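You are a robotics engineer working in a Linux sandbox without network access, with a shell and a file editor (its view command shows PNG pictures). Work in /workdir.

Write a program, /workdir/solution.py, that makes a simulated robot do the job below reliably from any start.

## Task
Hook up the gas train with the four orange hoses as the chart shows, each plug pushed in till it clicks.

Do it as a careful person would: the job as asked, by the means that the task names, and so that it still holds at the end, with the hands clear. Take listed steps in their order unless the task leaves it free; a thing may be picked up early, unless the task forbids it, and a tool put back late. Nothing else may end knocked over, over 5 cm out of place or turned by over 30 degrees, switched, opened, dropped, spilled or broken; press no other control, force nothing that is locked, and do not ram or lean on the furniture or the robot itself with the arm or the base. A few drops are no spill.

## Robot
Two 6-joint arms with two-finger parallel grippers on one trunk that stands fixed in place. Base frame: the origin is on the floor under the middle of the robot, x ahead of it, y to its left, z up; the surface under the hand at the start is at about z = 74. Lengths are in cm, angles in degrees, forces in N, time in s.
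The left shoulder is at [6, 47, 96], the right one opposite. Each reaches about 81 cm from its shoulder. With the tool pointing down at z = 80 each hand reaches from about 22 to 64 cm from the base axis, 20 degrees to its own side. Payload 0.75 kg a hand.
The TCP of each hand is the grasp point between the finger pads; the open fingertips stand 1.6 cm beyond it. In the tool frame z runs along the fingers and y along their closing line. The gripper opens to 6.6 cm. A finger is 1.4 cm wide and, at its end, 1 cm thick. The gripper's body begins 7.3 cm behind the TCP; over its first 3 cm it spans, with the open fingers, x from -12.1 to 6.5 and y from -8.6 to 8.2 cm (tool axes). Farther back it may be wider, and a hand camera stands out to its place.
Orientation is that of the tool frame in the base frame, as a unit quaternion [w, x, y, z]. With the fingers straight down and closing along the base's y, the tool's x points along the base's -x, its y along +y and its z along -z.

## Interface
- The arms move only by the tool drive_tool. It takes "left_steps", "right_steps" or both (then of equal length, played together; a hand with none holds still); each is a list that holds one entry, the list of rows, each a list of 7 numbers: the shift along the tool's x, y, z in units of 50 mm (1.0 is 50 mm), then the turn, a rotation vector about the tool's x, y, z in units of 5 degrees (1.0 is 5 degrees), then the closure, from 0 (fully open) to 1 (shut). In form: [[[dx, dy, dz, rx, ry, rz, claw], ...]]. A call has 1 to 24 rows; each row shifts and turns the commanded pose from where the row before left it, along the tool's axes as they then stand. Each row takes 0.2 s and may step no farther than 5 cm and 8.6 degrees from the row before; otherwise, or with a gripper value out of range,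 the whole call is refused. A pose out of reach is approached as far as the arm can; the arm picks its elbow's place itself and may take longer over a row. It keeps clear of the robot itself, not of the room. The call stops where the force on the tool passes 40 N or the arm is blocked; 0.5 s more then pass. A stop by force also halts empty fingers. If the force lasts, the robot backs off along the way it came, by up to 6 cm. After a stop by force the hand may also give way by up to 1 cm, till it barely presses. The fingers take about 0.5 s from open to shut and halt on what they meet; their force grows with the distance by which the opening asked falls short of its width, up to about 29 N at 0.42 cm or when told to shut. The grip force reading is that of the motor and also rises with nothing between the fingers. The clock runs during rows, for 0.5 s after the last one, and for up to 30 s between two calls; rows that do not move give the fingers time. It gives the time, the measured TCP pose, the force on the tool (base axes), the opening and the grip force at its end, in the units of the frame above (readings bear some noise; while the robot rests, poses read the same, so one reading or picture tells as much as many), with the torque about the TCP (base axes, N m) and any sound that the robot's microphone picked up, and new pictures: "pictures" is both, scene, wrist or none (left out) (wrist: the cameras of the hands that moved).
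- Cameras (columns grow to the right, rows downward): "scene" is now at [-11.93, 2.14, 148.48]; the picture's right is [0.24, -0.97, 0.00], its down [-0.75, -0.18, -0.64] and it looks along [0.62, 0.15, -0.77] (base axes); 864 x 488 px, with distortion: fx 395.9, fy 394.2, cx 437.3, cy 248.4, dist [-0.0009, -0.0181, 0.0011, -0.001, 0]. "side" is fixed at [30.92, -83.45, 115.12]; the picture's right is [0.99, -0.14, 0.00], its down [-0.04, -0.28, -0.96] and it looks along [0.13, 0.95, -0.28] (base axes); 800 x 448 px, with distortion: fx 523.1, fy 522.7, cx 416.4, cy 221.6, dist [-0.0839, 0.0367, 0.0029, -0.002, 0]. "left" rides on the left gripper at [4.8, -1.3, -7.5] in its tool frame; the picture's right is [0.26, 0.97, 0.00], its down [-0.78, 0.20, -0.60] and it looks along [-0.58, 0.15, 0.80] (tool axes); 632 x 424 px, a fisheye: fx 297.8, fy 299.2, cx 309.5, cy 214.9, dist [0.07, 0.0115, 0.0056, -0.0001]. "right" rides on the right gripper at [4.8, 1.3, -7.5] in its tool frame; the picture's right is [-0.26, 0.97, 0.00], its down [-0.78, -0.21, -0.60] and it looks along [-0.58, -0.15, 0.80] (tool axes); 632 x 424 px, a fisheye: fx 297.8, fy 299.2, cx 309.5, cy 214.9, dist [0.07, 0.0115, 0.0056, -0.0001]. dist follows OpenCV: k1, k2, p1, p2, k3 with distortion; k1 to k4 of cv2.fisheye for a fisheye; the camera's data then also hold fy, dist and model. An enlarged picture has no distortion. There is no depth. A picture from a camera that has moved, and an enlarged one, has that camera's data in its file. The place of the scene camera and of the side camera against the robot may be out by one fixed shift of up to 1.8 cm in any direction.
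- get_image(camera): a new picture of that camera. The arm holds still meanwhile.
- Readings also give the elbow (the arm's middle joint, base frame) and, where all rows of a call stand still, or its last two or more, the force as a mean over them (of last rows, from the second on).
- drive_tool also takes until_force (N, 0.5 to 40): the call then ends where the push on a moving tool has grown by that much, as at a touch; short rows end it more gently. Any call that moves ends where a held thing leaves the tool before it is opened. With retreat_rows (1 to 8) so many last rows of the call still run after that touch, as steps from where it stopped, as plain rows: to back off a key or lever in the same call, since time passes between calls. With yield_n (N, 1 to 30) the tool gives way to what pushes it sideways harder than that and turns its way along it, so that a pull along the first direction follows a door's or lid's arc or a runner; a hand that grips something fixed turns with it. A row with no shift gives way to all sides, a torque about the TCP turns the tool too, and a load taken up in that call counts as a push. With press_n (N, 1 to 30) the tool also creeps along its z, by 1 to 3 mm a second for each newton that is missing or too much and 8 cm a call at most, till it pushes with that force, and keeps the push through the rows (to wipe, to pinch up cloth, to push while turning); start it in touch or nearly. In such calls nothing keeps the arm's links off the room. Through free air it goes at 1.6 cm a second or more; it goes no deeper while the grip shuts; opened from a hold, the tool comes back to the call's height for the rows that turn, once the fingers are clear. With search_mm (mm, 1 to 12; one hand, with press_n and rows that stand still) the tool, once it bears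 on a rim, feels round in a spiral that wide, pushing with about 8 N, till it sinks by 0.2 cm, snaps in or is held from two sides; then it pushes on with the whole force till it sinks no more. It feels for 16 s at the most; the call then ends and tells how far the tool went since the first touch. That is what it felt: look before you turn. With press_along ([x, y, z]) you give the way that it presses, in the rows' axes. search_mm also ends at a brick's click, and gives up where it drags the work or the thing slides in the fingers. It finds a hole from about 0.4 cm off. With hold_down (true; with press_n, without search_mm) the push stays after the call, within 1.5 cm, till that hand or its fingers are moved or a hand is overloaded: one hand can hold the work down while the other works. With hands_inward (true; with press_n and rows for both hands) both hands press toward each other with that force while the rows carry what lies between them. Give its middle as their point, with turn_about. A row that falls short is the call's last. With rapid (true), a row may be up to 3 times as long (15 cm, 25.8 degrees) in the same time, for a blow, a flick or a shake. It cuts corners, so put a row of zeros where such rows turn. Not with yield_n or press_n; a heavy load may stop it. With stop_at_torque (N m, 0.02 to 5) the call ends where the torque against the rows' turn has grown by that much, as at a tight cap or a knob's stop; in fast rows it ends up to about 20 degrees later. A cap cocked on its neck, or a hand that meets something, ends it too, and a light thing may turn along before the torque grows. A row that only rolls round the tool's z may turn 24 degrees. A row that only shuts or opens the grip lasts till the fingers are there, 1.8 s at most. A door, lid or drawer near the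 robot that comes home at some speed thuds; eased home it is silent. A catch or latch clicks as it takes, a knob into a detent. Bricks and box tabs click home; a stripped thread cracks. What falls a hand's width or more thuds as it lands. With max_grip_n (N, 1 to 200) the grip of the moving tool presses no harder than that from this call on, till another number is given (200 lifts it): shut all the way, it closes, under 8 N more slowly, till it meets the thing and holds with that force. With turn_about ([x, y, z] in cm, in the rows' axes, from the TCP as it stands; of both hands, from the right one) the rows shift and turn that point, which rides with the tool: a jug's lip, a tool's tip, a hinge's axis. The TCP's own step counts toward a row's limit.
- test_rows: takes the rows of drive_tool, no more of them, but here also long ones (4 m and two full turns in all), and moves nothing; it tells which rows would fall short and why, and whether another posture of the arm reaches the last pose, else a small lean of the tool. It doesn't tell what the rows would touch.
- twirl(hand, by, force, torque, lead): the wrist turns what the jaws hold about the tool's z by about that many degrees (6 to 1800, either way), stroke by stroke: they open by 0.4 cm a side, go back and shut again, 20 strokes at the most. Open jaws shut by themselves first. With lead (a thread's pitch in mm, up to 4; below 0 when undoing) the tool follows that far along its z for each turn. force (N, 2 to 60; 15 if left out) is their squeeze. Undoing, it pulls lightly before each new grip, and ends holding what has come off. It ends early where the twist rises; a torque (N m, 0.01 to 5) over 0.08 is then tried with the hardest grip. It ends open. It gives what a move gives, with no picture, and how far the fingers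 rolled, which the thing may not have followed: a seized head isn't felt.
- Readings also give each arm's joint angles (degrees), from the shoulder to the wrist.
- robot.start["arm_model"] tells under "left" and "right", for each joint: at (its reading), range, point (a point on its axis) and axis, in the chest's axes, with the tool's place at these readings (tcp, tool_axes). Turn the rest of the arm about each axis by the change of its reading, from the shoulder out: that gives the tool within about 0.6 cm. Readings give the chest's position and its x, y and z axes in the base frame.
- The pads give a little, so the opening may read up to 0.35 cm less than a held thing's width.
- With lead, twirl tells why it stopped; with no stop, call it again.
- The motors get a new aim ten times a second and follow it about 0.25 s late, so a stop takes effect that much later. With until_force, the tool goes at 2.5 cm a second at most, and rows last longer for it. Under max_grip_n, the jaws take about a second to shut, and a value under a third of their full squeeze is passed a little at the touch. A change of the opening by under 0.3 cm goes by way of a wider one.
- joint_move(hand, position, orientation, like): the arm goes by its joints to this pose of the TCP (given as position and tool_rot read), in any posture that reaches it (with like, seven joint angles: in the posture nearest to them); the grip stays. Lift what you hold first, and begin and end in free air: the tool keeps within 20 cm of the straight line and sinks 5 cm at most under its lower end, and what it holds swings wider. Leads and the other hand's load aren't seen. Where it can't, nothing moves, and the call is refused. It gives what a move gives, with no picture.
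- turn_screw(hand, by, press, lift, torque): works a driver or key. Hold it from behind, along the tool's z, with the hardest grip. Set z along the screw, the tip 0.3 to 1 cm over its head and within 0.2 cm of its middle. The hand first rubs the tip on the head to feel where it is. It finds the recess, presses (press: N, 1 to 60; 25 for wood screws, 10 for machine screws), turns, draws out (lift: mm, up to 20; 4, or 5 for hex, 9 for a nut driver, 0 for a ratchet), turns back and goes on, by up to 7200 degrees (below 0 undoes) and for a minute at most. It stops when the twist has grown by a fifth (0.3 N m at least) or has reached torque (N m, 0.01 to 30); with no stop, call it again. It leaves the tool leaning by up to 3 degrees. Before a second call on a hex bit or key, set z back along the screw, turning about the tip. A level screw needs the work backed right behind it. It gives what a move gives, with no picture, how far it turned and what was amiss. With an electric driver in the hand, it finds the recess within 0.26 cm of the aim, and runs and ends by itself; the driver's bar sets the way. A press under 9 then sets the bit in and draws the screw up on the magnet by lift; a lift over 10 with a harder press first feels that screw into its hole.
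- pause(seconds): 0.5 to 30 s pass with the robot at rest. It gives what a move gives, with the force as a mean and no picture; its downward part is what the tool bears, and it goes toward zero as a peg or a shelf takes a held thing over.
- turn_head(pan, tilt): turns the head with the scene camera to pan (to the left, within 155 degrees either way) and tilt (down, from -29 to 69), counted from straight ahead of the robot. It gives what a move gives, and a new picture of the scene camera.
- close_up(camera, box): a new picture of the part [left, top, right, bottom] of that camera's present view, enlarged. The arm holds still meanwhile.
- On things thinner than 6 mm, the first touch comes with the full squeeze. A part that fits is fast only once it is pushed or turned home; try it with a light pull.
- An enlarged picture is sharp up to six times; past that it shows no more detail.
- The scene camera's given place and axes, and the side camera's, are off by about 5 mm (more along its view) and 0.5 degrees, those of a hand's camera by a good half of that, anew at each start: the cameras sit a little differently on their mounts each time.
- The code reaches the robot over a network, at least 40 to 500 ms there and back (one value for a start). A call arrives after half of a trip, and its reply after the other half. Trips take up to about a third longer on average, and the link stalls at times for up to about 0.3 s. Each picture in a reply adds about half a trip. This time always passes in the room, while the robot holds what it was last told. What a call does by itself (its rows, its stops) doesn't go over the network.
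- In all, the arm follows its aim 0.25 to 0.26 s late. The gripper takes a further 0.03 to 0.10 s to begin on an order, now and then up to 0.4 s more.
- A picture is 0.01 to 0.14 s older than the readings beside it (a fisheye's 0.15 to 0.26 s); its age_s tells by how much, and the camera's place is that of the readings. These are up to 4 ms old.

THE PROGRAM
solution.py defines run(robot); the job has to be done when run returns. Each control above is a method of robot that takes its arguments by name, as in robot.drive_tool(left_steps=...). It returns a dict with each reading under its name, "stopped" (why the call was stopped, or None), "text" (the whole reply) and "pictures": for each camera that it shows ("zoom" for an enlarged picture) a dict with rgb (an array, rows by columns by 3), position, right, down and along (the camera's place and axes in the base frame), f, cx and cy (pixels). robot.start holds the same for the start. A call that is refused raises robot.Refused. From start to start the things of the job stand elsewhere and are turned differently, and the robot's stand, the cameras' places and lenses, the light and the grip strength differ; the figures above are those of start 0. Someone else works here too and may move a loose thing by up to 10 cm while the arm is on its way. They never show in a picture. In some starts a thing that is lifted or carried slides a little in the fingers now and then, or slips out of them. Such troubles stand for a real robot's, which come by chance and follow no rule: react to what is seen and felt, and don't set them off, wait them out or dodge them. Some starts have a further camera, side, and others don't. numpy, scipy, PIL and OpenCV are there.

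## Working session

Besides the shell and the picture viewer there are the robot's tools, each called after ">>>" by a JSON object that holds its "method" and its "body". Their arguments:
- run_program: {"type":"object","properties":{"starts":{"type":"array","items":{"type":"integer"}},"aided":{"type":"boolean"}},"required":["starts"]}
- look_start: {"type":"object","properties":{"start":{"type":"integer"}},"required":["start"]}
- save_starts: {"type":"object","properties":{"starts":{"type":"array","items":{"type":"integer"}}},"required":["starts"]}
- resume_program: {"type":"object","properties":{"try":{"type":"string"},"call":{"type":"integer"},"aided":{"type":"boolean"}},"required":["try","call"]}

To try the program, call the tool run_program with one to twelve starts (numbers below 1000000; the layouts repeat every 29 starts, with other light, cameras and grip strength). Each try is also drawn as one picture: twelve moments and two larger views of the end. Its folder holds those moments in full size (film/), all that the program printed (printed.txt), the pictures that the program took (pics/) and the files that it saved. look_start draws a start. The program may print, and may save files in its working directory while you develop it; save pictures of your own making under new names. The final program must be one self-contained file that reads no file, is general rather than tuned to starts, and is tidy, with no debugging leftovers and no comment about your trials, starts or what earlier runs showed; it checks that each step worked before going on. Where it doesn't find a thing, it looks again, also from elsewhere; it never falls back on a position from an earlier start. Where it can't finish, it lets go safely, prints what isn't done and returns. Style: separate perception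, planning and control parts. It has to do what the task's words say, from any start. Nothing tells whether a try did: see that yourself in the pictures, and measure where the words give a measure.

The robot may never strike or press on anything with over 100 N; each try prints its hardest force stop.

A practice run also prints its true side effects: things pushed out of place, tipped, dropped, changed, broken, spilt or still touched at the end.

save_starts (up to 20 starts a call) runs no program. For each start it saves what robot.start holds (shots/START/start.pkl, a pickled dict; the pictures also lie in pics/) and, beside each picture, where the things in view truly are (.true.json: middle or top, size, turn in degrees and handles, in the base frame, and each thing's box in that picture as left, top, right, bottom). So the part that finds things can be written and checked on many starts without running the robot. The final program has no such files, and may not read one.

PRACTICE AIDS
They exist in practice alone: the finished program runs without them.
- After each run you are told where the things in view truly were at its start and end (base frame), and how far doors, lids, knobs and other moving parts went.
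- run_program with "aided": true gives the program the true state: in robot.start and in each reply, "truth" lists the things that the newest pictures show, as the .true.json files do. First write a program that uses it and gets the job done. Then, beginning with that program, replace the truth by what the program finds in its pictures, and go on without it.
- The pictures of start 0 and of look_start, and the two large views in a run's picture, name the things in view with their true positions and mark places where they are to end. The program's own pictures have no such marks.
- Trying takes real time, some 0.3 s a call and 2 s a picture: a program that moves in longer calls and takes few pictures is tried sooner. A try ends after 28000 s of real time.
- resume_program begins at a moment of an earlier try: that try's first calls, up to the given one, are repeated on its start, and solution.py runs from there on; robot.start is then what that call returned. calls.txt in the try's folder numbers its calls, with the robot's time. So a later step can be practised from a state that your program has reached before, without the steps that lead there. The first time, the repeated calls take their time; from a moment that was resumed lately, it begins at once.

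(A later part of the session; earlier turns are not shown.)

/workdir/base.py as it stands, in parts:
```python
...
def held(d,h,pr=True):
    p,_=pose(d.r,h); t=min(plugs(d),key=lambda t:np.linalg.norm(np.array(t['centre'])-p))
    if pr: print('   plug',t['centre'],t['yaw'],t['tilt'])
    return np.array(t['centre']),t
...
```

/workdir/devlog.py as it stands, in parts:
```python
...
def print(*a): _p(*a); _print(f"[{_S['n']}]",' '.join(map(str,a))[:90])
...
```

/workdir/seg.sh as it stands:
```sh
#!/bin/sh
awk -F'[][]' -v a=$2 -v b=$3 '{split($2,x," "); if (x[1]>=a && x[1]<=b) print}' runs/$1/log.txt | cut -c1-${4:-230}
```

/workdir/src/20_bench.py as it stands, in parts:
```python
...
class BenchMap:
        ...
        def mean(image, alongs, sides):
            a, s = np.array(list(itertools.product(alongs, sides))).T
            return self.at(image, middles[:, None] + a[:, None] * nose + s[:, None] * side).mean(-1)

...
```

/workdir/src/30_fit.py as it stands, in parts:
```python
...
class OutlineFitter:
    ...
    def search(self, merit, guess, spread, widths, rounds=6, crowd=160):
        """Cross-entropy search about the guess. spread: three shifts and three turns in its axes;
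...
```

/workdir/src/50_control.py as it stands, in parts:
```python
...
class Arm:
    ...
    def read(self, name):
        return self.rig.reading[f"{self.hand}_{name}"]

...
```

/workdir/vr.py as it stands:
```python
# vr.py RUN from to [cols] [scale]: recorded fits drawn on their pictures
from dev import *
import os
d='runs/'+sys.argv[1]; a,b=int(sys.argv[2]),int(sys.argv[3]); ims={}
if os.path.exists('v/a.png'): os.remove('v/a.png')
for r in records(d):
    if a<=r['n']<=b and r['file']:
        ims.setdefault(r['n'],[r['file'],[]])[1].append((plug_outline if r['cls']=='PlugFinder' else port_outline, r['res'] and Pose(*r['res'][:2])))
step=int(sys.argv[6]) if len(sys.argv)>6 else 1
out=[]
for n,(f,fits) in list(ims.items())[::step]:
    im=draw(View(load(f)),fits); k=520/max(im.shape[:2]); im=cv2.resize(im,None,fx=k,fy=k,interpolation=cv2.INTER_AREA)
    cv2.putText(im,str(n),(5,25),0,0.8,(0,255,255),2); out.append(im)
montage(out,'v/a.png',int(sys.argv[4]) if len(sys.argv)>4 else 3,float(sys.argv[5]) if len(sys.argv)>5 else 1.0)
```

View /workdir/v/a.png

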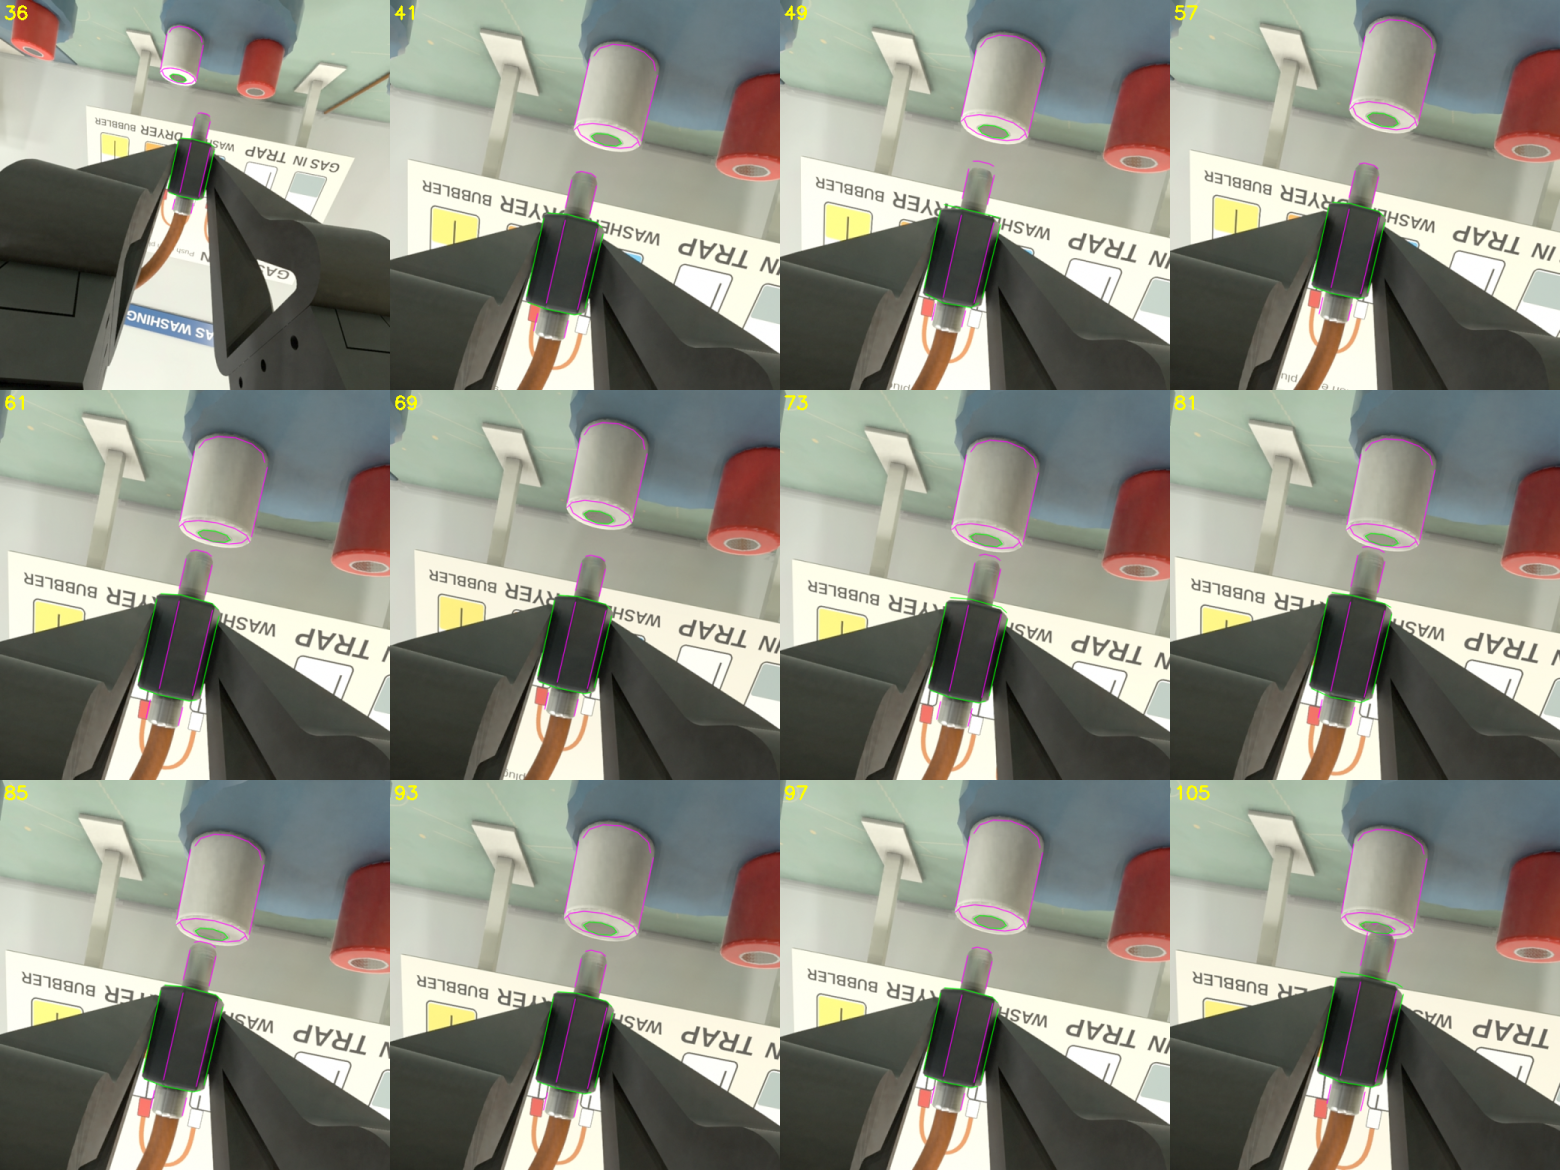

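```bash
cd /workdir && cat > t_tries.py <<'EOF'
import re,sys,numpy as np
L=open('runs/'+sys.argv[1]+'/log.txt').read().split('\n'); a,b=int(sys.argv[2]),int(sys.argv[3])
P=r'\]\s+([lr]) \[\s*([-\d.]+)\s+([-\d.]+)\s+([-\d.]+)\s*\] F\[\s*(-?\d+)\s+(-?\d+)\s+(-?\d+)'
for i,l in enumerate(L):
    if l and l[0]=='[' and a<=int(l[1:l.index(' ',2) if False else 4])<=b:
        if '== push_home' in l:
            s=[x for x in L[:i] if 'sight nose' in x][-1]; h=[re.search(P,x) for x in L[:i] if re.search(P,x)][-1]
            seq=[]
            for x in L[i+1:]:
                p=re.search(P,x)
                if not p: break
                seq.append(f"{float(p[2])-float(h[2]):.2f},{float(p[3])-float(h[3]):.2f},{float(p[4])-float(h[4]):.2f}/{p[7]}"+('*' if 'snap' in x else ''))
            print(l[:5],s[s.index(') ')+2:],h.groups()[1:4]); print('      ',' '.join(seq[:9]))
        elif 'Setback' in l or '== plug_in' in l: print(l)
EOF
python3 t_tries.py 036_start126 345 492; python3 t_tries.py 036_start132 166 241;  python3 t_tries.py 036_start126 617 740; ./seg.sh 036_start131 440 502 150 | grep sight
```

```text
[375   762s] == plug_in [0, 5]
[385  [ 0.18 -0.01  0.46] tilt [1. 1.] held [ 0.35  0.04 -0.33] [5. 0.] ('44.89', '28.89', '93.25')
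       0.02,-0.01,-0.66/4 0.14,0.08,-0.92/2 0.08,0.08,-1.03/3 0.07,0.08,-1.20/6 0.07,0.07,-1.26/7 0.04,0.06,-1.30/9 0.01,0.03,-1.35/13 -0.07,0.02,-1.39/14 -0.08,0.02,-1.41/17
[414  [ 0.46 -0.03  0.48] tilt [5. 3.] held [ 0.15  0.07 -0.63] [10. -1.] ('45.28', '28.94', '92.94')
       0.01,-0.07,-0.61/3 0.05,-0.07,-0.63/8 0.09,-0.06,-0.64/11 0.00,0.03,-0.33/-4 -0.02,0.01,0.46/1
[425  [-0.    0.08  0.39] tilt [-0.  1.] held [ 0.16  0.08 -0.62] [11. -1.] ('45.05', '29.13', '93.09')
       0.02,-0.05,-0.39/4 0.10,-0.07,-0.43/8 0.13,-0.08,-0.44/9 0.09,0.08,-0.18/-2 -0.04,-0.09,0.58/0
[441  [0.3  0.11 0.55] tilt [-1.  1.] held [ 0.46  0.02 -0.59] [11. -1.] ('45.13', '29.15', '93.48')
       -0.02,0.04,-0.79/2 0.08,0.03,-0.87/3 0.07,-0.03,-1.09/4 0.03,-0.04,-1.18/5 -0.02,-0.05,-1.38/6 -0.04,-0.05,-1.41/8 -0.08,-0.06,-1.47/12 -0.10,-0.07,-1.51/13 -0.14,-0.09,-1.55/15
[468  [ 0.25 -0.25  0.61] tilt [-2.  2.] held [ 0.41  0.04 -0.71] [10. -1.] ('45.22', '28.78', '93.46')
       -0.02,0.13,-0.89/2 0.01,0.12,-0.90/6 0.04,0.12,-0.92/7 -0.01,0.04,-0.22/-3 -0.01,-0.01,0.60/1
[478  [0.78 0.   0.62] tilt [-3.  2.] held [ 0.12  0.07 -0.8 ] [11. -1.] ('45.96', '29.22', '93.36')
       0.07,0.07,-0.77/5 0.15,0.03,-0.78/8 0.18,0.02,-0.78/9 0.05,0.12,-0.51/-3 -0.11,-0.03,0.32/0
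[486  [-0.17  0.09  0.53] tilt [-3.  3.] held [ 0.16  0.08 -0.8 ] [11. -1.] ('44.98', '29.07', '93.29')
       0.08,-0.10,-0.70/4 0.13,-0.08,-0.71/8 0.15,-0.09,-0.72/8 0.05,0.00,-0.28/-4 0.02,-0.02,0.44/0
[491   942s] Setback: the plug did not go into the blue port of the gas in
[174   362s] == plug_in [4, 5]
[186  [ 0.17 -0.09  0.65] tilt [-2. -1.] held [ 0.33 -0.3   0.39] [-1.  1.] ('47.03', '0.87', '94.73')
       0.07,0.04,-1.01/2 0.10,0.00,-1.03/5 0.10,0.01,-1.03/9 0.11,0.01,-1.03/11 0.07,0.09,-1.03/-2 0.00,0.03,0.55/2
[195  [ 0.39 -0.03  0.47] tilt [-3. -1.] held [ 0.32 -0.33  0.49] [-2.  1.] ('47.33', '0.95', '94.52')
       0.06,0.10,-0.82/1 0.08,0.11,-0.83/5 0.10,0.12,-0.83/8 0.10,0.12,-0.83/11 0.11,0.15,-0.80/-3 0.04,0.06,0.46/2
[208  [-0.07  0.04  0.59] tilt [-5. -1.] held [ 0.32 -0.28  0.44] [-4.  1.] ('46.95', '0.99', '94.61')
       0.06,0.06,-0.91/2 0.07,0.07,-0.91/7 0.09,0.07,-0.91/8 0.11,0.07,-0.91/-2 0.03,0.00,0.48/0
[219  [0.32 0.13 0.51] tilt [3. 1.] held [-0.41 -0.14  0.27] [-1.  1.] ('47.64', '1.17', '94.36')
       0.09,0.05,-0.67/2 0.11,0.04,-0.67/6 0.12,0.04,-0.68/10 0.13,0.02,-0.68/-1 -0.08,-0.07,0.49/0
[227  [ 0.23 -0.05  0.35] tilt [3. 1.] held [-0.37 -0.12  0.3 ] [-1.  1.] ('47.52', '0.92', '94.21')
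       0.02,-0.06,-0.53/2 0.02,-0.03,-0.58/7 0.01,0.02,-1.04/5 0.02,0.01,-1.11/9 0.03,0.02,-1.16/10 0.03,0.03,-1.24/13 0.07,0.03,-1.65/16* 0.08,0.08,-1.66/16 0.08,0.06,-1.68/2
[647  1254s] == plug_in [0, 5]
[657  [ 0.23 -0.    0.5 ] tilt [3. 0.] held [ 0.49  0.05 -0.23] [9. 0.] ('44.76', '28.9', '93.47')
       0.02,0.03,-0.78/3 -0.01,0.01,-0.98/4 0.00,0.03,-1.12/6 -0.01,0.03,-1.24/8 -0.06,0.01,-1.28/10 -0.08,0.01,-1.29/12 -0.09,0.00,-1.31/13 -0.11,-0.01,-1.33/15 -0.16,-0.02,-1.39/17
[683  [0.39 0.06 0.42] tilt [2. 2.] held [ 0.5   0.06 -0.34] [ 8. -1.] ('45.02', '28.99', '93.3')
       0.02,-0.01,-0.79/2 -0.01,-0.04,-0.96/3 0.01,-0.04,-1.06/5 -0.04,-0.04,-1.26/6 -0.08,-0.06,-1.32/9 -0.04,-0.06,-1.40/11 -0.06,-0.06,-1.45/14 -0.08,-0.05,-1.49/15 -0.10,-0.06,-1.53/16
[708  1349s] == plug_in [2, 10]
[720  [ 0.24 -0.03  0.54] tilt [ 1. -1.] held [ 0.16  0.04 -0.26] [-0.  3.] ('44.96', '15.92', '93.33')
       0.09,0.07,-0.89/1 0.09,0.04,-1.06/3 0.09,0.04,-1.18/6 0.10,0.05,-1.37/6 0.10,0.05,-1.40/8 0.09,0.05,-1.48/10 0.07,0.03,-1.55/14 0.07,0.03,-1.60/15 0.09,0.03,-1.95/14*
[444   875s] sight nose(ahead,left,up) [-4.21 -0.21  2.48] tilt [-16.   1.] held [ 0.06  0.26 -0.04] [-13.   1.]
[446   881s] sight nose(ahead,left,up) [-0.34 -0.4   3.47] tilt [ 0. -2.] held [ 0.04  0.25 -0.02] [-14.   0.]
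[449   887s] sight nose(ahead,left,up) [-0.04  0.37  0.91] tilt [2. 0.] held [ 0.04  0.27 -0.02] [-14.   0.]
[451   891s] sight nose(ahead,left,up) [0.39 0.   0.4 ] tilt [-1. -0.] held [ 0.03  0.26 -0.01] [-14.   0.]
[453   896s] sight nose(ahead,left,up) [ 0.59 -0.01  0.29] tilt [-3.  1.] held [ 0.03  0.26 -0.02] [-14.   0.]
[455   900s] sight nose(ahead,left,up) [-0.43  0.02  0.8 ] tilt [-2.  1.] held [ 0.03  0.27 -0.02] [-14.   0.]
[457   904s] sight nose(ahead,left,up) [0.6  0.06 0.29] tilt [-3.  1.] held [ 0.04  0.27 -0.02] [-14.  -0.]
[459   908s] sight nose(ahead,left,up) [ 0.13 -0.05  0.4 ] tilt [-4.  1.] held [ 0.04  0.27 -0.02] [-14.  -0.]
[465   917s] sight nose(ahead,left,up) [-0.09 -0.01  1.  ] tilt [-3.  1.] held [ 0.03  0.27 -0.02] [-14.  -0.]
[467   920s] sight nose(ahead,left,up) [0.99 0.1  0.33] tilt [-4. -0.] held [ 0.03  0.27 -0.02] [-14.  -0.]
[469   925s] sight nose(ahead,left,up) [ 0.23 -0.11  0.43] tilt [-5.  0.] held [ 0.04  0.27 -0.01] [-14.  -0.]
[471   930s] sight nose(ahead,left,up) [ 0.04 -0.04  0.84] tilt [-4.  0.] held [ 0.04  0.27 -0.01] [-14.  -0.]
[473   933s] sight nose(ahead,left,up) [0.73 0.07 0.35] tilt [-4. -0.] held [ 0.03  0.28 -0.01] [-14.  -0.]
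[475   938s] sight nose(ahead,left,up) [0.55 0.07 0.32] tilt [-5. -0.] held [ 0.03  0.28 -0.01] [-14.  -0.]
[481   948s] sight nose(ahead,left,up) [ 0.66 -0.02  0.71] tilt [-6. -1.] held [ 0.03  0.27 -0.01] [-14.  -0.]
[484   955s] sight nose(ahead,left,up) [-0.02  0.11  1.2 ] tilt [0. 0.] held [ 0.02  0.27 -0.01] [-13.  -0.]
[486   960s] sight nose(ahead,left,up) [-1.4   0.07  1.52] tilt [-1. -0.] held [ 0.02  0.26 -0.01] [-13.  -0.]
[488   964s] sight nose(ahead,left,up) [ 0.54  0.28 -1.15] tilt [-1. -0.] held [ 0.02  0.26 -0.01] [-13.  -0.]
[490   969s] sight nose(ahead,left,up) [-1.48 -0.16 -0.05] tilt [ 1. -1.] held [ 0.01  0.27 -0.02] [-14.  -0.]
[492   974s] sight nose(ahead,left,up) [-3.05  0.31  0.59] tilt [ 2. -2.] held [ 0.01  0.26 -0.01] [-13.  -0.]
[494   979s] sight nose(ahead,left,up) [-1.93  0.59  0.65] tilt [ 4. -5.] held [ 0.01  0.26 -0.01] [-13.  -0.]
[496   983s] sight nose(ahead,left,up) [-0.04 -0.13  0.44] tilt [ 5. -6.] held [ 0.01  0.26 -0.02] [-13.  -0.]
[498   988s] sight nose(ahead,left,up) [-0.1  -0.02  0.44] tilt [ 5. -7.] held [ 0.02  0.26 -0.02] [-13.  -0.]
[500   992s] sight nose(ahead,left,up) [-0.04 -0.08  0.41] tilt [ 5. -7.] held [ 0.01  0.26 -0.02] [-13.  -0.]
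```

```bash
cd /workdir && ./seg.sh 036_start131 431 492 150 | grep -v "Finder\|sight"; ./seg.sh 036_start131 510 530 150 | grep -v "Finder"
```

```text
[431   846s] OPEN [2]
[431   846s] == finish_link [0, 2]
[431   846s] ARCH -132
[431   846s] == spot_hanging_plug [10]
[432   852s]     l [31.68 14.2  88.12] F[-1  4  2] w6.57 q[ 73  18 118 -66  54 133] 
[433   853s]     l [33.1  12.61 87.04] F[-2  5  2] w6.57 q[ 71  22 114 -67  53 132] 
[434   853s] == take_plug [10]
[435   858s]     l [38.53 13.09 84.32] F[-3  4  1] w4.96 q[ 62  26 113 -74  43 135] 
[437   862s]     l [42.26 13.38 80.88] F[-3  4  3] w4.96 q[ 60  36 108 -87  48 146] 
[439   866s]     l [41.49 13.36 81.21] F[-2  4  2] w4.96 q[ 62  37 109 -90  52 151] 
[441   870s]     l [41.55 13.24 81.17] F[-2  3  3] w1.57 q[ 62  37 109 -90  52 151] 
[441   870s] == plug_in [2, 10]
[442   874s]     l [46.78 11.34 94.24] F[ 0  0 -4] w1.56 q[ 58  28  90 -67  58 103] 
[443   875s]     l [47.7  11.34 95.72] F[ 2 -3 -1] w1.56 q[ 57  28  89 -68  58 103] 
[445   881s]     l [50.69 11.81 96.65] F[ 0 -1  1] w1.56 q[ 56  32  91 -90  62 122] 
[447   885s]     l [51.06 12.21 93.96] F[ 0 -2  2] w1.56 q[ 56  35  92 -92  62 124] 
[448   887s]     l [50.98 12.49 93.6 ] F[-2  4  1] w1.56 q[ 56  35  92 -92  62 124] 
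[450   891s]     l [51.34 12.17 93.12] F[-4  5  2] w1.56 q[ 56  37  91 -92  62 124] 
[452   896s]     l [51.12 12.18 93.14] F[-3  5  1] w1.56 q[ 56  36  91 -92  62 124] 
[454   900s]     l [50.68 12.09 93.44] F[-4  4  2] w1.56 q[ 56  36  92 -92  62 124] 
[456   904s]     l [51.36 12.24 93.17] F[-3  5  1] w1.56 q[ 56  37  91 -92  62 124] 
[458   908s]     l [50.89 12.04 93.23] F[-4  6  1] w1.56 q[ 56  36  92 -92  62 124] 
[459   908s] line_up ((0.22, 0.0), np.float64(0.3992852242060848))
[459   908s] == push_home [np.float64(0.3992852242060848)]
[460   911s]     l [50.93 12.02 92.71] F[-5  5  3] w1.56 q[ 56  37  91 -92  62 124] 
[461   912s]     l [50.96 12.01 92.7 ] F[-5  5  7] w1.56 q[ 56  37  91 -92  62 124] 
[462   913s]     l [50.98 12.01 92.7 ] F[-4  4  9] w1.56 q[ 56  37  91 -92  62 124] 
[463   915s]     l [51.   12.   92.72] F[ 2 -3 -2] w1.56 q[ 56  37  91 -92  62 124] 
[464   917s]     l [50.97 12.07 93.77] F[-3  4  2] w1.56 q[ 56  36  91 -92  62 124] 
[466   920s]     l [51.47 12.09 93.31] F[-4  5  2] w1.56 q[ 55  37  90 -92  62 124] 
[468   925s]     l [51.01 11.97 93.37] F[-4  5  3] w1.56 q[ 56  36  91 -92  62 123] 
[470   930s]     l [51.15 12.06 93.56] F[-4  5  1] w1.56 q[ 56  36  91 -92  62 123] 
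[472   933s]     l [51.48 12.14 93.31] F[-5  6  1] w1.56 q[ 55  37  90 -92  62 124] 
[474   938s]     l [51.27 12.09 93.28] F[-3  2  0] w1.56 q[ 56  37  90 -92  62 123] 
[475   938s] line_up ((0.44, 0.0), np.float64(0.3178773149257951))
[475   938s] == push_home [np.float64(0.3178773149257951)]
[476   942s]     l [51.31 11.98 92.85] F[-2  2  2] w1.53 q[ 56  37  90 -92  62 124] 
[477   944s]     l [51.3  12.06 92.7 ] F[-2  2  5] w1.53 q[ 56  37  90 -92  62 123] 
[478   944s]     l [51.33 12.05 92.69] F[0 0 8] w1.53 q[ 56  37  90 -92  62 124] 
[479   946s]     l [51.43 12.18 92.45] F[ 2 -2 -4] w1.53 q[ 55  37  90 -91  62 123] 
[480   948s]     l [51.35 12.   93.8 ] F[-4  6  1] w1.53 q[ 56  36  90 -91  62 122] 
[482   953s]     l [50.83 12.08 94.48] F[ 2 -1  2] w1.53 q[ 56  37  92 -97  66 127] 
[483   955s]     l [50.34 11.92 94.11] F[-4  5  2] w1.53 q[ 57  37  93 -98  66 128] 
[485   960s]     l [50.35 11.96 94.08] F[-4  4  1] w1.53 q[ 57  37  93 -98  66 128] 
[487   964s]     l [51.83 12.15 93.35] F[-4  6  1] w1.53 q[ 56  39  90 -98  66 128] 
[489   969s]     l [51.15 11.71 94.81] F[-5  5  2] w1.53 q[ 56  37  91 -98  66 128] 
[491   974s]     l [52.46 12.07 95.48] F[-5  4  2] w1.53 q[ 55  38  88 -98  66 128] 
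[510  1014s] OPEN [2]
[510  1014s] == finish_link [0, 2]
[510  1014s] ARCH -126
[510  1014s] == spot_hanging_plug [15]
[511  1020s]     l [33.05 12.39 88.  ] F[0 6 1] w6.61 q[ 72  23 110 -62  58 131] 
[512  1021s]     l [34.61 10.79 86.92] F[-3  4  1] w6.61 q[ 70  26 106 -63  57 130] 
[513  1021s] == take_plug [15]
[514  1026s]     l [39.67 11.97 84.76] F[-2 -1  1] w5.0 q[ 63  29 106 -69  48 132] 
[516  1029s]     l [42.63 12.99 81.  ] F[-3  3  2] w5.0 q[ 58  34 104 -72  42 134] 
[518  1034s]     l [42.64 12.9  80.91] F[-2  3  1] w1.53 q[ 57  34 104 -72  41 134] 
[518  1034s] == plug_in [2, 15]
[519  1037s]     l [47.31 11.28 94.29] F[ 0  2 -3] w1.53 q[ 58  32  85 -66  64 104] 
[520  1038s]     l [47.67 10.69 95.63] F[ 0 -2 -3] w1.53 q[ 58  31  84 -67  64 105] 
[521  1038s] sight nose(ahead,left,up) [-3.87 -0.42  2.69] tilt [-1.  1.] held [-0.02  0.28 -0.36] [0. 0.]
[522  1042s]     l [50.67 11.81 95.97] F[-5  6  1] w1.53 q[ 55  32  83 -69  61 105] 
[523  1042s] sight nose(ahead,left,up) [-0.63 -0.24  3.04] tilt [ 1. -2.] held [-0.03  0.28 -0.36] [0. 0.]
[524  1045s]     l [51.4  12.03 94.21] F[-1  2  0] w1.53 q[ 54  34  82 -70  60 106] 
[525  1047s]     l [51.33 12.18 93.91] F[-3  4  0] w1.53 q[ 54  34  83 -70  60 106] 
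[526  1047s] sight nose(ahead,left,up) [ 0.03 -0.    1.05] tilt [ 0. -0.] held [-0.04  0.28 -0.37] [1. 0.]
[527  1050s]     l [51.44 12.16 93.35] F[-4  5  1] w1.53 q[ 54  35  82 -70  60 106] 
[528  1050s] sight nose(ahead,left,up) [ 0.11 -0.05  0.54] tilt [1. 0.] held [-0.04  0.28 -0.36] [1. 0.]
[529  1054s]     l [51.62 12.19 93.35] F[-3  4  1] w1.53 q[ 54  35  82 -70  60 106] 
[530  1054s] sight nose(ahead,left,up) [ 0.28 -0.08  0.59] tilt [ 1. -0.] held [-0.04  0.28 -0.36] [1. 0.]
[530  1054s] line_up ((0.22, 0.0), np.float64(0.5904309887338438))
[530  1054s] == push_home [np.float64(0.5904309887338438)]
```

```bash
cd /workdir && ./seg.sh 036_start126 375 412 150 | cut -c1-130; python3 vr.py 036_start126 381 441 4 0.75 2
```

```text
[375   762s]     r [ 27.68 -42.79 103.36] F[ 0  2 -3] w3.52 q[ 11 -25 120   0  87  10] 
[375   762s] == plug_in [0, 5]
[376   767s]     l [40.78 28.71 95.59] F[ 2 -4 -2] w1.36 q[ 50   0 132 -82  49 119] 
[377   768s]     l [41.35 29.05 95.68] F[-1  0  0] w1.36 q[ 48  -1 132 -83  47 120] 
[378   768s] PlugFinder locate [42.27 29.16 95.35] [ 0.11  0.01 -0.99] s0.62 d[0.67 0.07 0.28] 
[378   768s] PortFinder locate [45.59 28.97 90.02] [-0.01 -0.02  1.  ] s0.73 d[ 0.4  -0.52  0.04] 
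[378   768s] sight nose(ahead,left,up) [-3.14  0.78  2.95] tilt [ 1. -1.] held [ 0.28  0.05 -0.34] [3. 0.]
[379   773s]     l [44.   28.8  94.52] F[-4  2  0] w1.36 q[ 45   4 129 -85  45 120] 
[380   773s] PlugFinder locate [44.93 28.94 94.19] [ 0.09  0.01 -1.  ] s0.60 d[0.01 0.02 0.01] 
[380   773s] PortFinder locate [45.7  29.09 89.97] [ 0.01 -0.02  1.  ] s0.69 d[ 0.11  0.12 -0.05] 
[380   773s] sight nose(ahead,left,up) [-0.63  0.06  1.79] tilt [ 2. -1.] held [ 0.29  0.04 -0.34] [4. 0.]
[381   777s]     l [44.81 28.76 93.63] F[-3  3  1] w1.36 q[ 43   6 127 -83  42 116] 
[382   779s]     l [44.88 28.85 93.72] F[-2  3  0] w1.36 q[ 43   6 127 -83  42 116] 
[383   779s] PlugFinder locate [45.74 28.94 93.37] [ 0.05  0.03 -1.  ] s0.58 d[-0.05 -0.03  0.02] 
[383   779s] PortFinder locate [45.72 29.14 90.01] [ 0.02 -0.01  1.  ] s0.65 d[0.08 0.11 0.02] 
[383   779s] sight nose(ahead,left,up) [ 0.12 -0.05  0.95] tilt [1. 0.] held [ 0.27  0.05 -0.35] [5. 0.]
[384   783s]     l [44.89 28.89 93.25] F[-3  3  0] w1.36 q[ 43   6 127 -83  42 116] 
[385   783s] PlugFinder locate [46.08 29.08 92.78] [ 0.    0.04 -1.  ] s0.51 d[ 0.3   0.08 -0.1 ] 
[385   783s] PortFinder locate [45.74 29.15 89.97] [ 0.02 -0.01  1.  ] s0.65 d[ 0.07  0.09 -0.03] 
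[385   783s] sight nose(ahead,left,up) [ 0.18 -0.01  0.46] tilt [1. 1.] held [ 0.35  0.04 -0.33] [5. 0.]
[385   783s] line_up ((0.22, 0.0), np.float64(0.4610636191353835))
[385   783s] == push_home [np.float64(0.4610636191353835)]
[386   786s]     l [44.91 28.88 92.59] F[-4  3  4] w1.36 q[ 43   7 127 -83  42 116] 
[387   787s]     l [45.03 28.97 92.33] F[-1  2  2] w1.37 q[ 43   8 126 -83  42 116] 
[388   788s]     l [44.97 28.97 92.22] F[1 0 3] w1.36 q[ 43   8 126 -82  42 116] 
[389   789s]     l [44.96 28.97 92.05] F[1 0 6] w1.36 q[ 43   8 126 -83  42 116] 
[390   790s]     l [44.96 28.96 91.99] F[1 0 7] w1.36 q[ 43   8 126 -82  42 116] 
[391   792s]     l [44.93 28.95 91.95] F[0 1 9] w1.36 q[ 43   8 126 -82  42 116] 
[392   792s]     l [44.9  28.92 91.9 ] F[ 1  1 13] w1.36 q[ 43   8 126 -82  42 116] 
[393   794s]     l [44.82 28.91 91.86] F[ 1  0 14] w1.36 q[ 43   8 126 -82  42 115] 
[394   795s]     l [44.81 28.91 91.84] F[ 1  0 17] w1.36 q[ 43   8 126 -82  42 116] 
[395   796s]     l [44.79 28.89 91.81] F[-1  2 20] w1.36 q[ 43   8 126 -82  42 116] 
[396   797s]     l [44.78 28.88 91.74] F[ 0 -1 21] w1.36 q[ 43   8 126 -82  42 116] 
[397   798s]     l [44.74 28.89 91.67] F[-1  2 21] w1.36 q[ 43   8 126 -81  42 116] 
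[398   799s]     l [44.74 28.89 91.66] F[ 0  2 25] w1.36 q[ 43   8 126 -81  42 116] 
[399   800s]     l [44.69 28.87 91.54] F[ 3 -1 26] w1.36 q[ 43   8 127 -81  41 116] 
[400   802s]     l [44.81 28.9  91.67] F[-3  2  3] w1.36 q[ 43   8 126 -81  42 115] 
[401   804s]     l [44.86 28.91 91.72] F[-4  3 -2] w1.36 q[ 43   8 126 -81  42 115] 
[402   805s]     l [44.91 28.94 91.76] F[-4  2 -4] w1.36 q[ 43   8 126 -81  42 115] 
[403   806s]     l [44.96 28.95 91.85] F[-5  1 -4] w1.36 q[ 43   8 126 -81  42 115] 
[404   807s]     l [45.16 28.95 92.16] F[-3  0 -4] w1.36 q[ 43   8 126 -82  42 115] 
[405   809s]     l [45.64 28.73 93.22] F[ 1  0 -4] w1.36 q[ 43   8 125 -83  43 115] 
[406   810s]     l [45.33 28.96 93.36] F[ 4 -3 -3] w1.36 q[ 43   7 125 -81  43 115] 
[407   812s]     l [44.86 28.72 93.73] F[-4  2  0] w1.36 q[ 43   6 126 -82  42 114] 
[408   812s] PlugFinder locate [45.64 28.79 93.68] [ 0.1   0.07 -0.99] s0.66 d[-0.18 -0.06  0.35] 
[408   812s] PortFinder locate [45.75 29.16 90.03] [ 0.02 -0.01  1.  ] s0.66 d[0.06 0.07 0.04] 
[408   812s] sight nose(ahead,left,up) [-0.02 -0.18  1.29] tilt [3. 1.] held [ 0.14  0.06 -0.67] [ 7. -0.]
[409   816s]     l [45.16 29.05 92.87] F[-3  2  1] w1.36 q[ 43   7 126 -81  43 114] 
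[410   816s] PlugFinder locate [45.97 29.13 92.78] [ 0.08  0.09 -0.99] s0.67 d[ 0.02 -0.01 -0.03] 
[410   816s] PortFinder locate [45.78 29.16 89.97] [ 0.02 -0.01  1.  ] s0.64 d[ 0.08  0.05 -0.04] 
[410   816s] sight nose(ahead,left,up) [0.35 0.11 0.41] tilt [4. 3.] held [ 0.15  0.07 -0.65] [ 8. -0.]
[411   819s]     l [45.35 29.06 92.99] F[-3  4  0] w1.36 q[ 42   8 126 -81  43 114] 
[412   819s] PlugFinder locate [46.17 29.16 92.86] [ 0.09  0.09 -0.99] s0.67 d[ 0.02  0.02 -0.06] 
[412   819s] PortFinder locate [45.79 29.19 89.94] [ 0.03 -0.01  1.  ] s0.64 d[ 0.07  0.07 -0.05] 
[412   819s] sight nose(ahead,left,up) [0.57 0.08 0.53] tilt [5. 3.] held [ 0.16  0.06 -0.63] [ 9. -1.]
```

View /workdir/v/a.png

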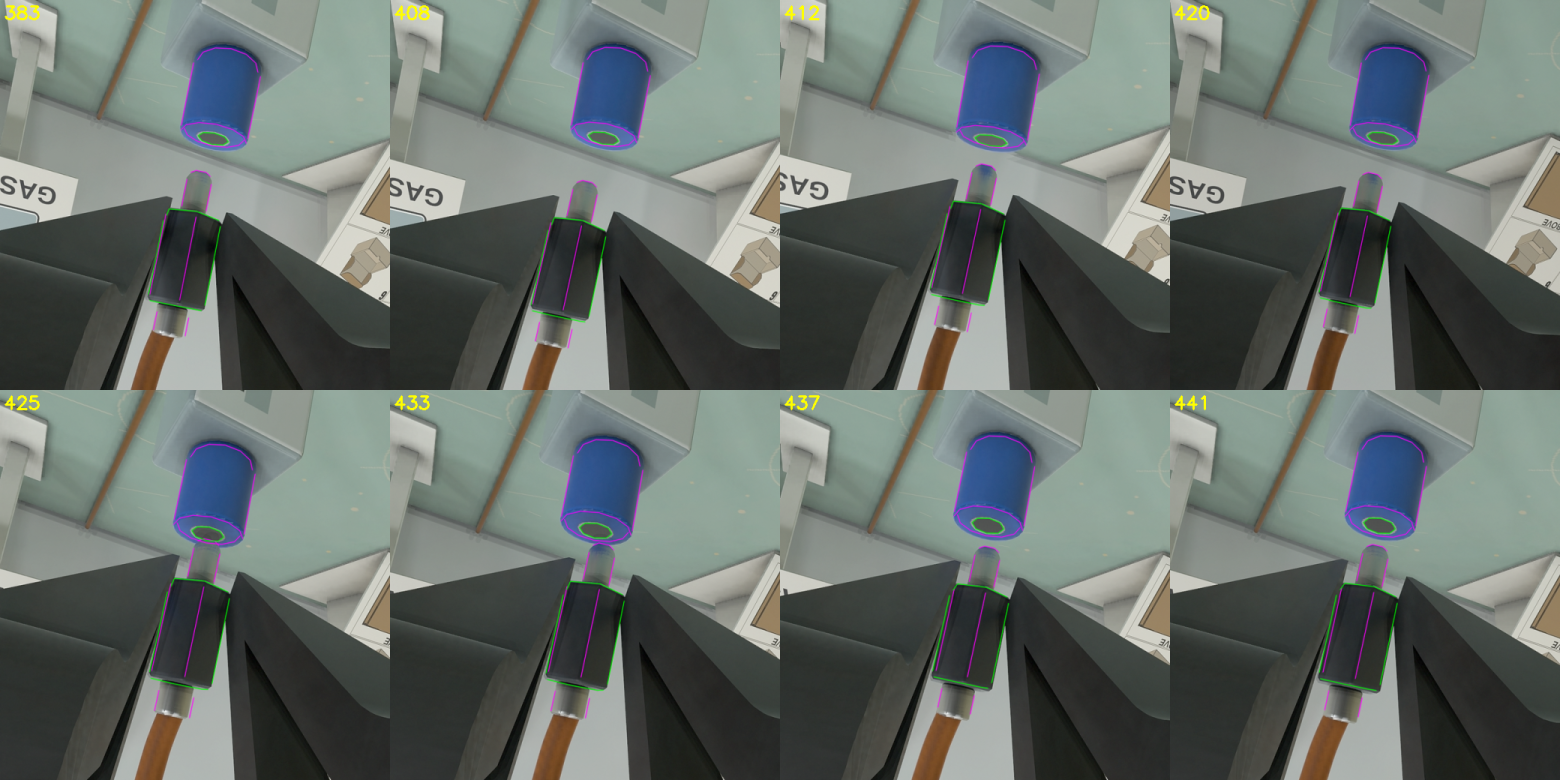

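```bash
cd /workdir && cat > t_held.py <<'EOF'
import re,glob,numpy as np
P=r'\]\s+([lr]) \[\s*([-\d.]+)\s+([-\d.]+)\s+([-\d.]+)\s*\] F\[\s*(-?\d+)\s+(-?\d+)\s+(-?\d+)\] w([\d.]+)'
rows=[]
for f in sorted(glob.glob('runs/03[1-9]*/log.txt')+glob.glob('runs/0[4-9]*/log.txt')):
    L=open(f).read().split('\n'); new=False
    for i,l in enumerate(L):
        if '== spot_hanging' in l: kind='second' if any('ARCH' in x for x in L[i-2:i]) else 'first'
        if '== plug_in' in l: new=True; port=int(re.search(r'plug_in \[(\d)',l)[1])
        if '== push_home' in l:
            s=[x for x in L[max(0,i-8):i] if 'sight nose' in x]
            if not s: continue
            v=[np.array(x.split(),float) for x in re.findall(r'\[([^\]]*)\]',s[-1])[1:]]
            seq=[]
            for x in L[i+1:]:
                p=re.search(P,x)
                if not p: break
                seq.append(p)
                if 'snap' in x: break
            ok='snap' in x
            res='ok' if ok else 'wedge' if len(seq)>11 else 'top'
            rows.append(dict(f=f[5:-8],n=l[:5],kind=kind,first=new,port=port,hand=seq[0][1],nose=v[0],tilt=v[1],held=v[2],ht=v[3],res=res,k=len(seq),F=max(int(p[7]) for p in seq),w=float(seq[0][8]))); new=False
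import pickle; pickle.dump(rows,open('v/held.pkl','wb'))
np.set_printoptions(precision=2,suppress=True)
for kind in ('first','second'):
  for hand in 'lr':
    R=[r for r in rows if r['kind']==kind and r['first'] and r['hand']==hand]; H=np.array([r['held'] for r in R]); T=np.array([r['ht'] for r in R])
    print(kind,hand,len(R),'held',H.mean(0),H.std(0),'tilt',T.mean(0),T.std(0),'first try ok',np.mean([r['res']=='ok' for r in R]).round(2))
for lo,hi in ((-2,-0.3),(-0.3,-0.1),(-0.1,0.1),(0.1,0.25),(0.25,0.4),(0.4,2)):
    R=[r for r in rows if lo<=r['held'][0]<hi]
    print(lo,hi,len(R),{k:sum(r['res']==k for r in R) for k in ('ok','top','wedge')},'pushes',np.mean([r['k'] for r in R if r['res']=='ok']).round(1),'F',np.percentile([r['F'] for r in R if r['res']=='ok'],[50,90,100]))
for r in rows:
    if r['res']=='wedge' or r['k']>=11: print(r['f'],r['n'],r['kind'],r['port'],r['hand'],r['res'],r['k'],r['F'],r['held'],r['ht'],r['tilt'],r['w'])
EOF
python3 t_held.py; python3 vr.py 036_start131 449 500 4 0.75 2;  ./seg.sh 036_start131 444 502 150 | grep PortF | cut -c1-110
```

```text
first l 49 held [-0.04  0.02 -0.11] [0.24 0.16 0.15] tilt [-1.31 -0.16] [4.67 0.47] first try ok 0.76
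first r 63 held [-0.08  0.07 -0.06] [0.27 0.18 0.16] tilt [-0.05 -0.14] [2.81 0.61] first try ok 0.86
second l 58 held [-0.04  0.03 -0.01] [0.18 0.17 0.18] tilt [-0.1   0.16] [3.72 0.64] first try ok 0.86
second r 50 held [-0.04  0.05 -0.02] [0.21 0.19 0.17] tilt [ 0.28 -0.14] [3.17 0.57] first try ok 0.74
-2 -0.3 26 {'ok': 22, 'top': 4, 'wedge': 0} pushes 8.0 F [12.  19.6 24. ]
-0.3 -0.1 76 {'ok': 67, 'top': 8, 'wedge': 1} pushes 7.3 F [12.  14.4 21. ]
-0.1 0.1 99 {'ok': 80, 'top': 19, 'wedge': 0} pushes 7.7 F [12.  15.1 21. ]
0.1 0.25 50 {'ok': 34, 'top': 16, 'wedge': 0} pushes 7.8 F [12.  14.7 17. ]
0.25 0.4 16 {'ok': 7, 'top': 7, 'wedge': 2} pushes 8.1 F [13.  14.4 15. ]
0.4 2 9 {'ok': 6, 'top': 1, 'wedge': 2} pushes 8.2 F [14.  16.5 17. ]
031_start10 [ 61  first 6 l ok 12 24 [-0.74  0.17 -0.16] [-9.  0.] [-4. -1.] 1.38
031_start11 [141  first 1 l ok 11 18 [ 0.03 -0.01  0.06] [4. 0.] [ 4. -0.] 1.38
033_start18 [130  second 1 l wedge 16 25 [0.38 0.02 0.31] [10.  1.] [ 4. -0.] 1.39
033_start20 [312  first 1 l ok 12 21 [-0.28 -0.08  0.12] [-0.  0.] [ 2. -0.] 1.51
034_start22 [275  first 1 l ok 11 19 [-0.04  0.04  0.13] [ 4. -0.] [3. 0.] 1.49
035_start25 [ 43  first 5 r wedge 22 27 [-0.21  0.21 -0.25] [ 0. -1.] [ 2. -0.] 1.52
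036_start126 [385  first 0 l wedge 22 26 [ 0.35  0.04 -0.33] [5. 0.] [1. 1.] 1.36
036_start126 [441  first 0 l wedge 22 24 [ 0.46  0.02 -0.59] [11. -1.] [-1.  1.] 1.36
036_start126 [657  first 0 l wedge 21 26 [ 0.49  0.05 -0.23] [9. 0.] [3. 0.] 1.32
036_start132 [320  second 6 r ok 12 20 [-0.38  0.36  0.06] [ 7. -1.] [ 3. -0.] 1.55
036_start135 [ 82  second 0 l ok 11 21 [ 0.08  0.19 -0.37] [-6.  0.] [-0.  0.] 1.38
[444   875s] PortFinder locate [51.94 12.04 90.36] [-0.02  0.01  1.  ] s0.72 d[-0.16 -0.12  0.25] 
[446   881s] PortFinder locate None 
[449   887s] PortFinder locate [51.99 12.03 89.86] [0.04 0.01 1.  ] s0.51 d[ 0.05 -0.01 -0.51] 
[451   891s] PortFinder locate [51.77 12.01 89.87] [-0.15 -0.05  0.99] s0.50 d[-0.21 -0.02  0.02] 
[453   896s] PortFinder locate [51.46 12.01 89.96] [-0.18  0.01  0.98] s0.40 d[-0.42 -0.01  0.1 ] 
[455   900s] PortFinder locate [52.06 12.07 89.83] [0.02 0.   1.  ] s0.56 d[ 0.6   0.06 -0.13] 
[457   904s] PortFinder locate [51.72 11.98 90.  ] [-0.18 -0.04  0.98] s0.45 d[-0.34 -0.09  0.17] 
[459   908s] PortFinder locate [51.66 11.98 89.97] [-0.13 -0.02  0.99] s0.51 d[-0.05  0.   -0.03] 
[465   917s] PortFinder locate [52.04 12.03 89.94] [ 0.01 -0.    1.  ] s0.55 d[ 0.35  0.04 -0.04] 
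[467   920s] PortFinder locate [51.45 11.75 90.06] [-0.16 -0.13  0.98] s0.42 d[-0.58 -0.28  0.11] 
[469   925s] PortFinder locate [51.71 12.   90.08] [-0.17 -0.05  0.98] s0.41 d[0.26 0.26 0.02] 
[471   930s] PortFinder locate [52.08 12.05 89.88] [ 0. -0.  1.] s0.52 d[ 0.37  0.05 -0.2 ] 
[473   933s] PortFinder locate [51.71 11.88 90.05] [-0.11 -0.06  0.99] s0.46 d[-0.37 -0.18  0.17] 
[475   938s] PortFinder locate [51.63 11.88 90.07] [-0.18 -0.08  0.98] s0.46 d[-0.07  0.01  0.02] 
[481   948s] PortFinder locate [51.72 11.93 90.39] [-0.16 -0.11  0.98] s0.39 d[0.05 0.05 0.33] 
[484   955s] PortFinder locate None 
[486   960s] PortFinder locate [53.1  12.22 90.03] [-0.25 -0.08  0.96] s0.42 d[ 1.42  0.33 -0.14] 
[488   964s] PortFinder locate [52.37 11.74 91.66] [-0.15 -0.03  0.99] s0.43 d[-0.73 -0.48  1.63] 
[490   969s] PortFinder locate [53.76 12.08 92.31] [ 0.02 -0.04  1.  ] s0.37 d[1.39 0.34 0.65] 
[492   974s] PortFinder locate [56.8  12.31 92.51] [-0.06 -0.01  1.  ] s0.42 d[3.04 0.23 0.2 ] 
[494   979s] PortFinder locate [58.83 12.24 92.72] [-0.07 -0.    1.  ] s0.40 d[ 2.03 -0.06  0.21] 
[496   983s] PortFinder locate None 
[498   988s] PortFinder locate None 
[500   992s] PortFinder locate None 
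```

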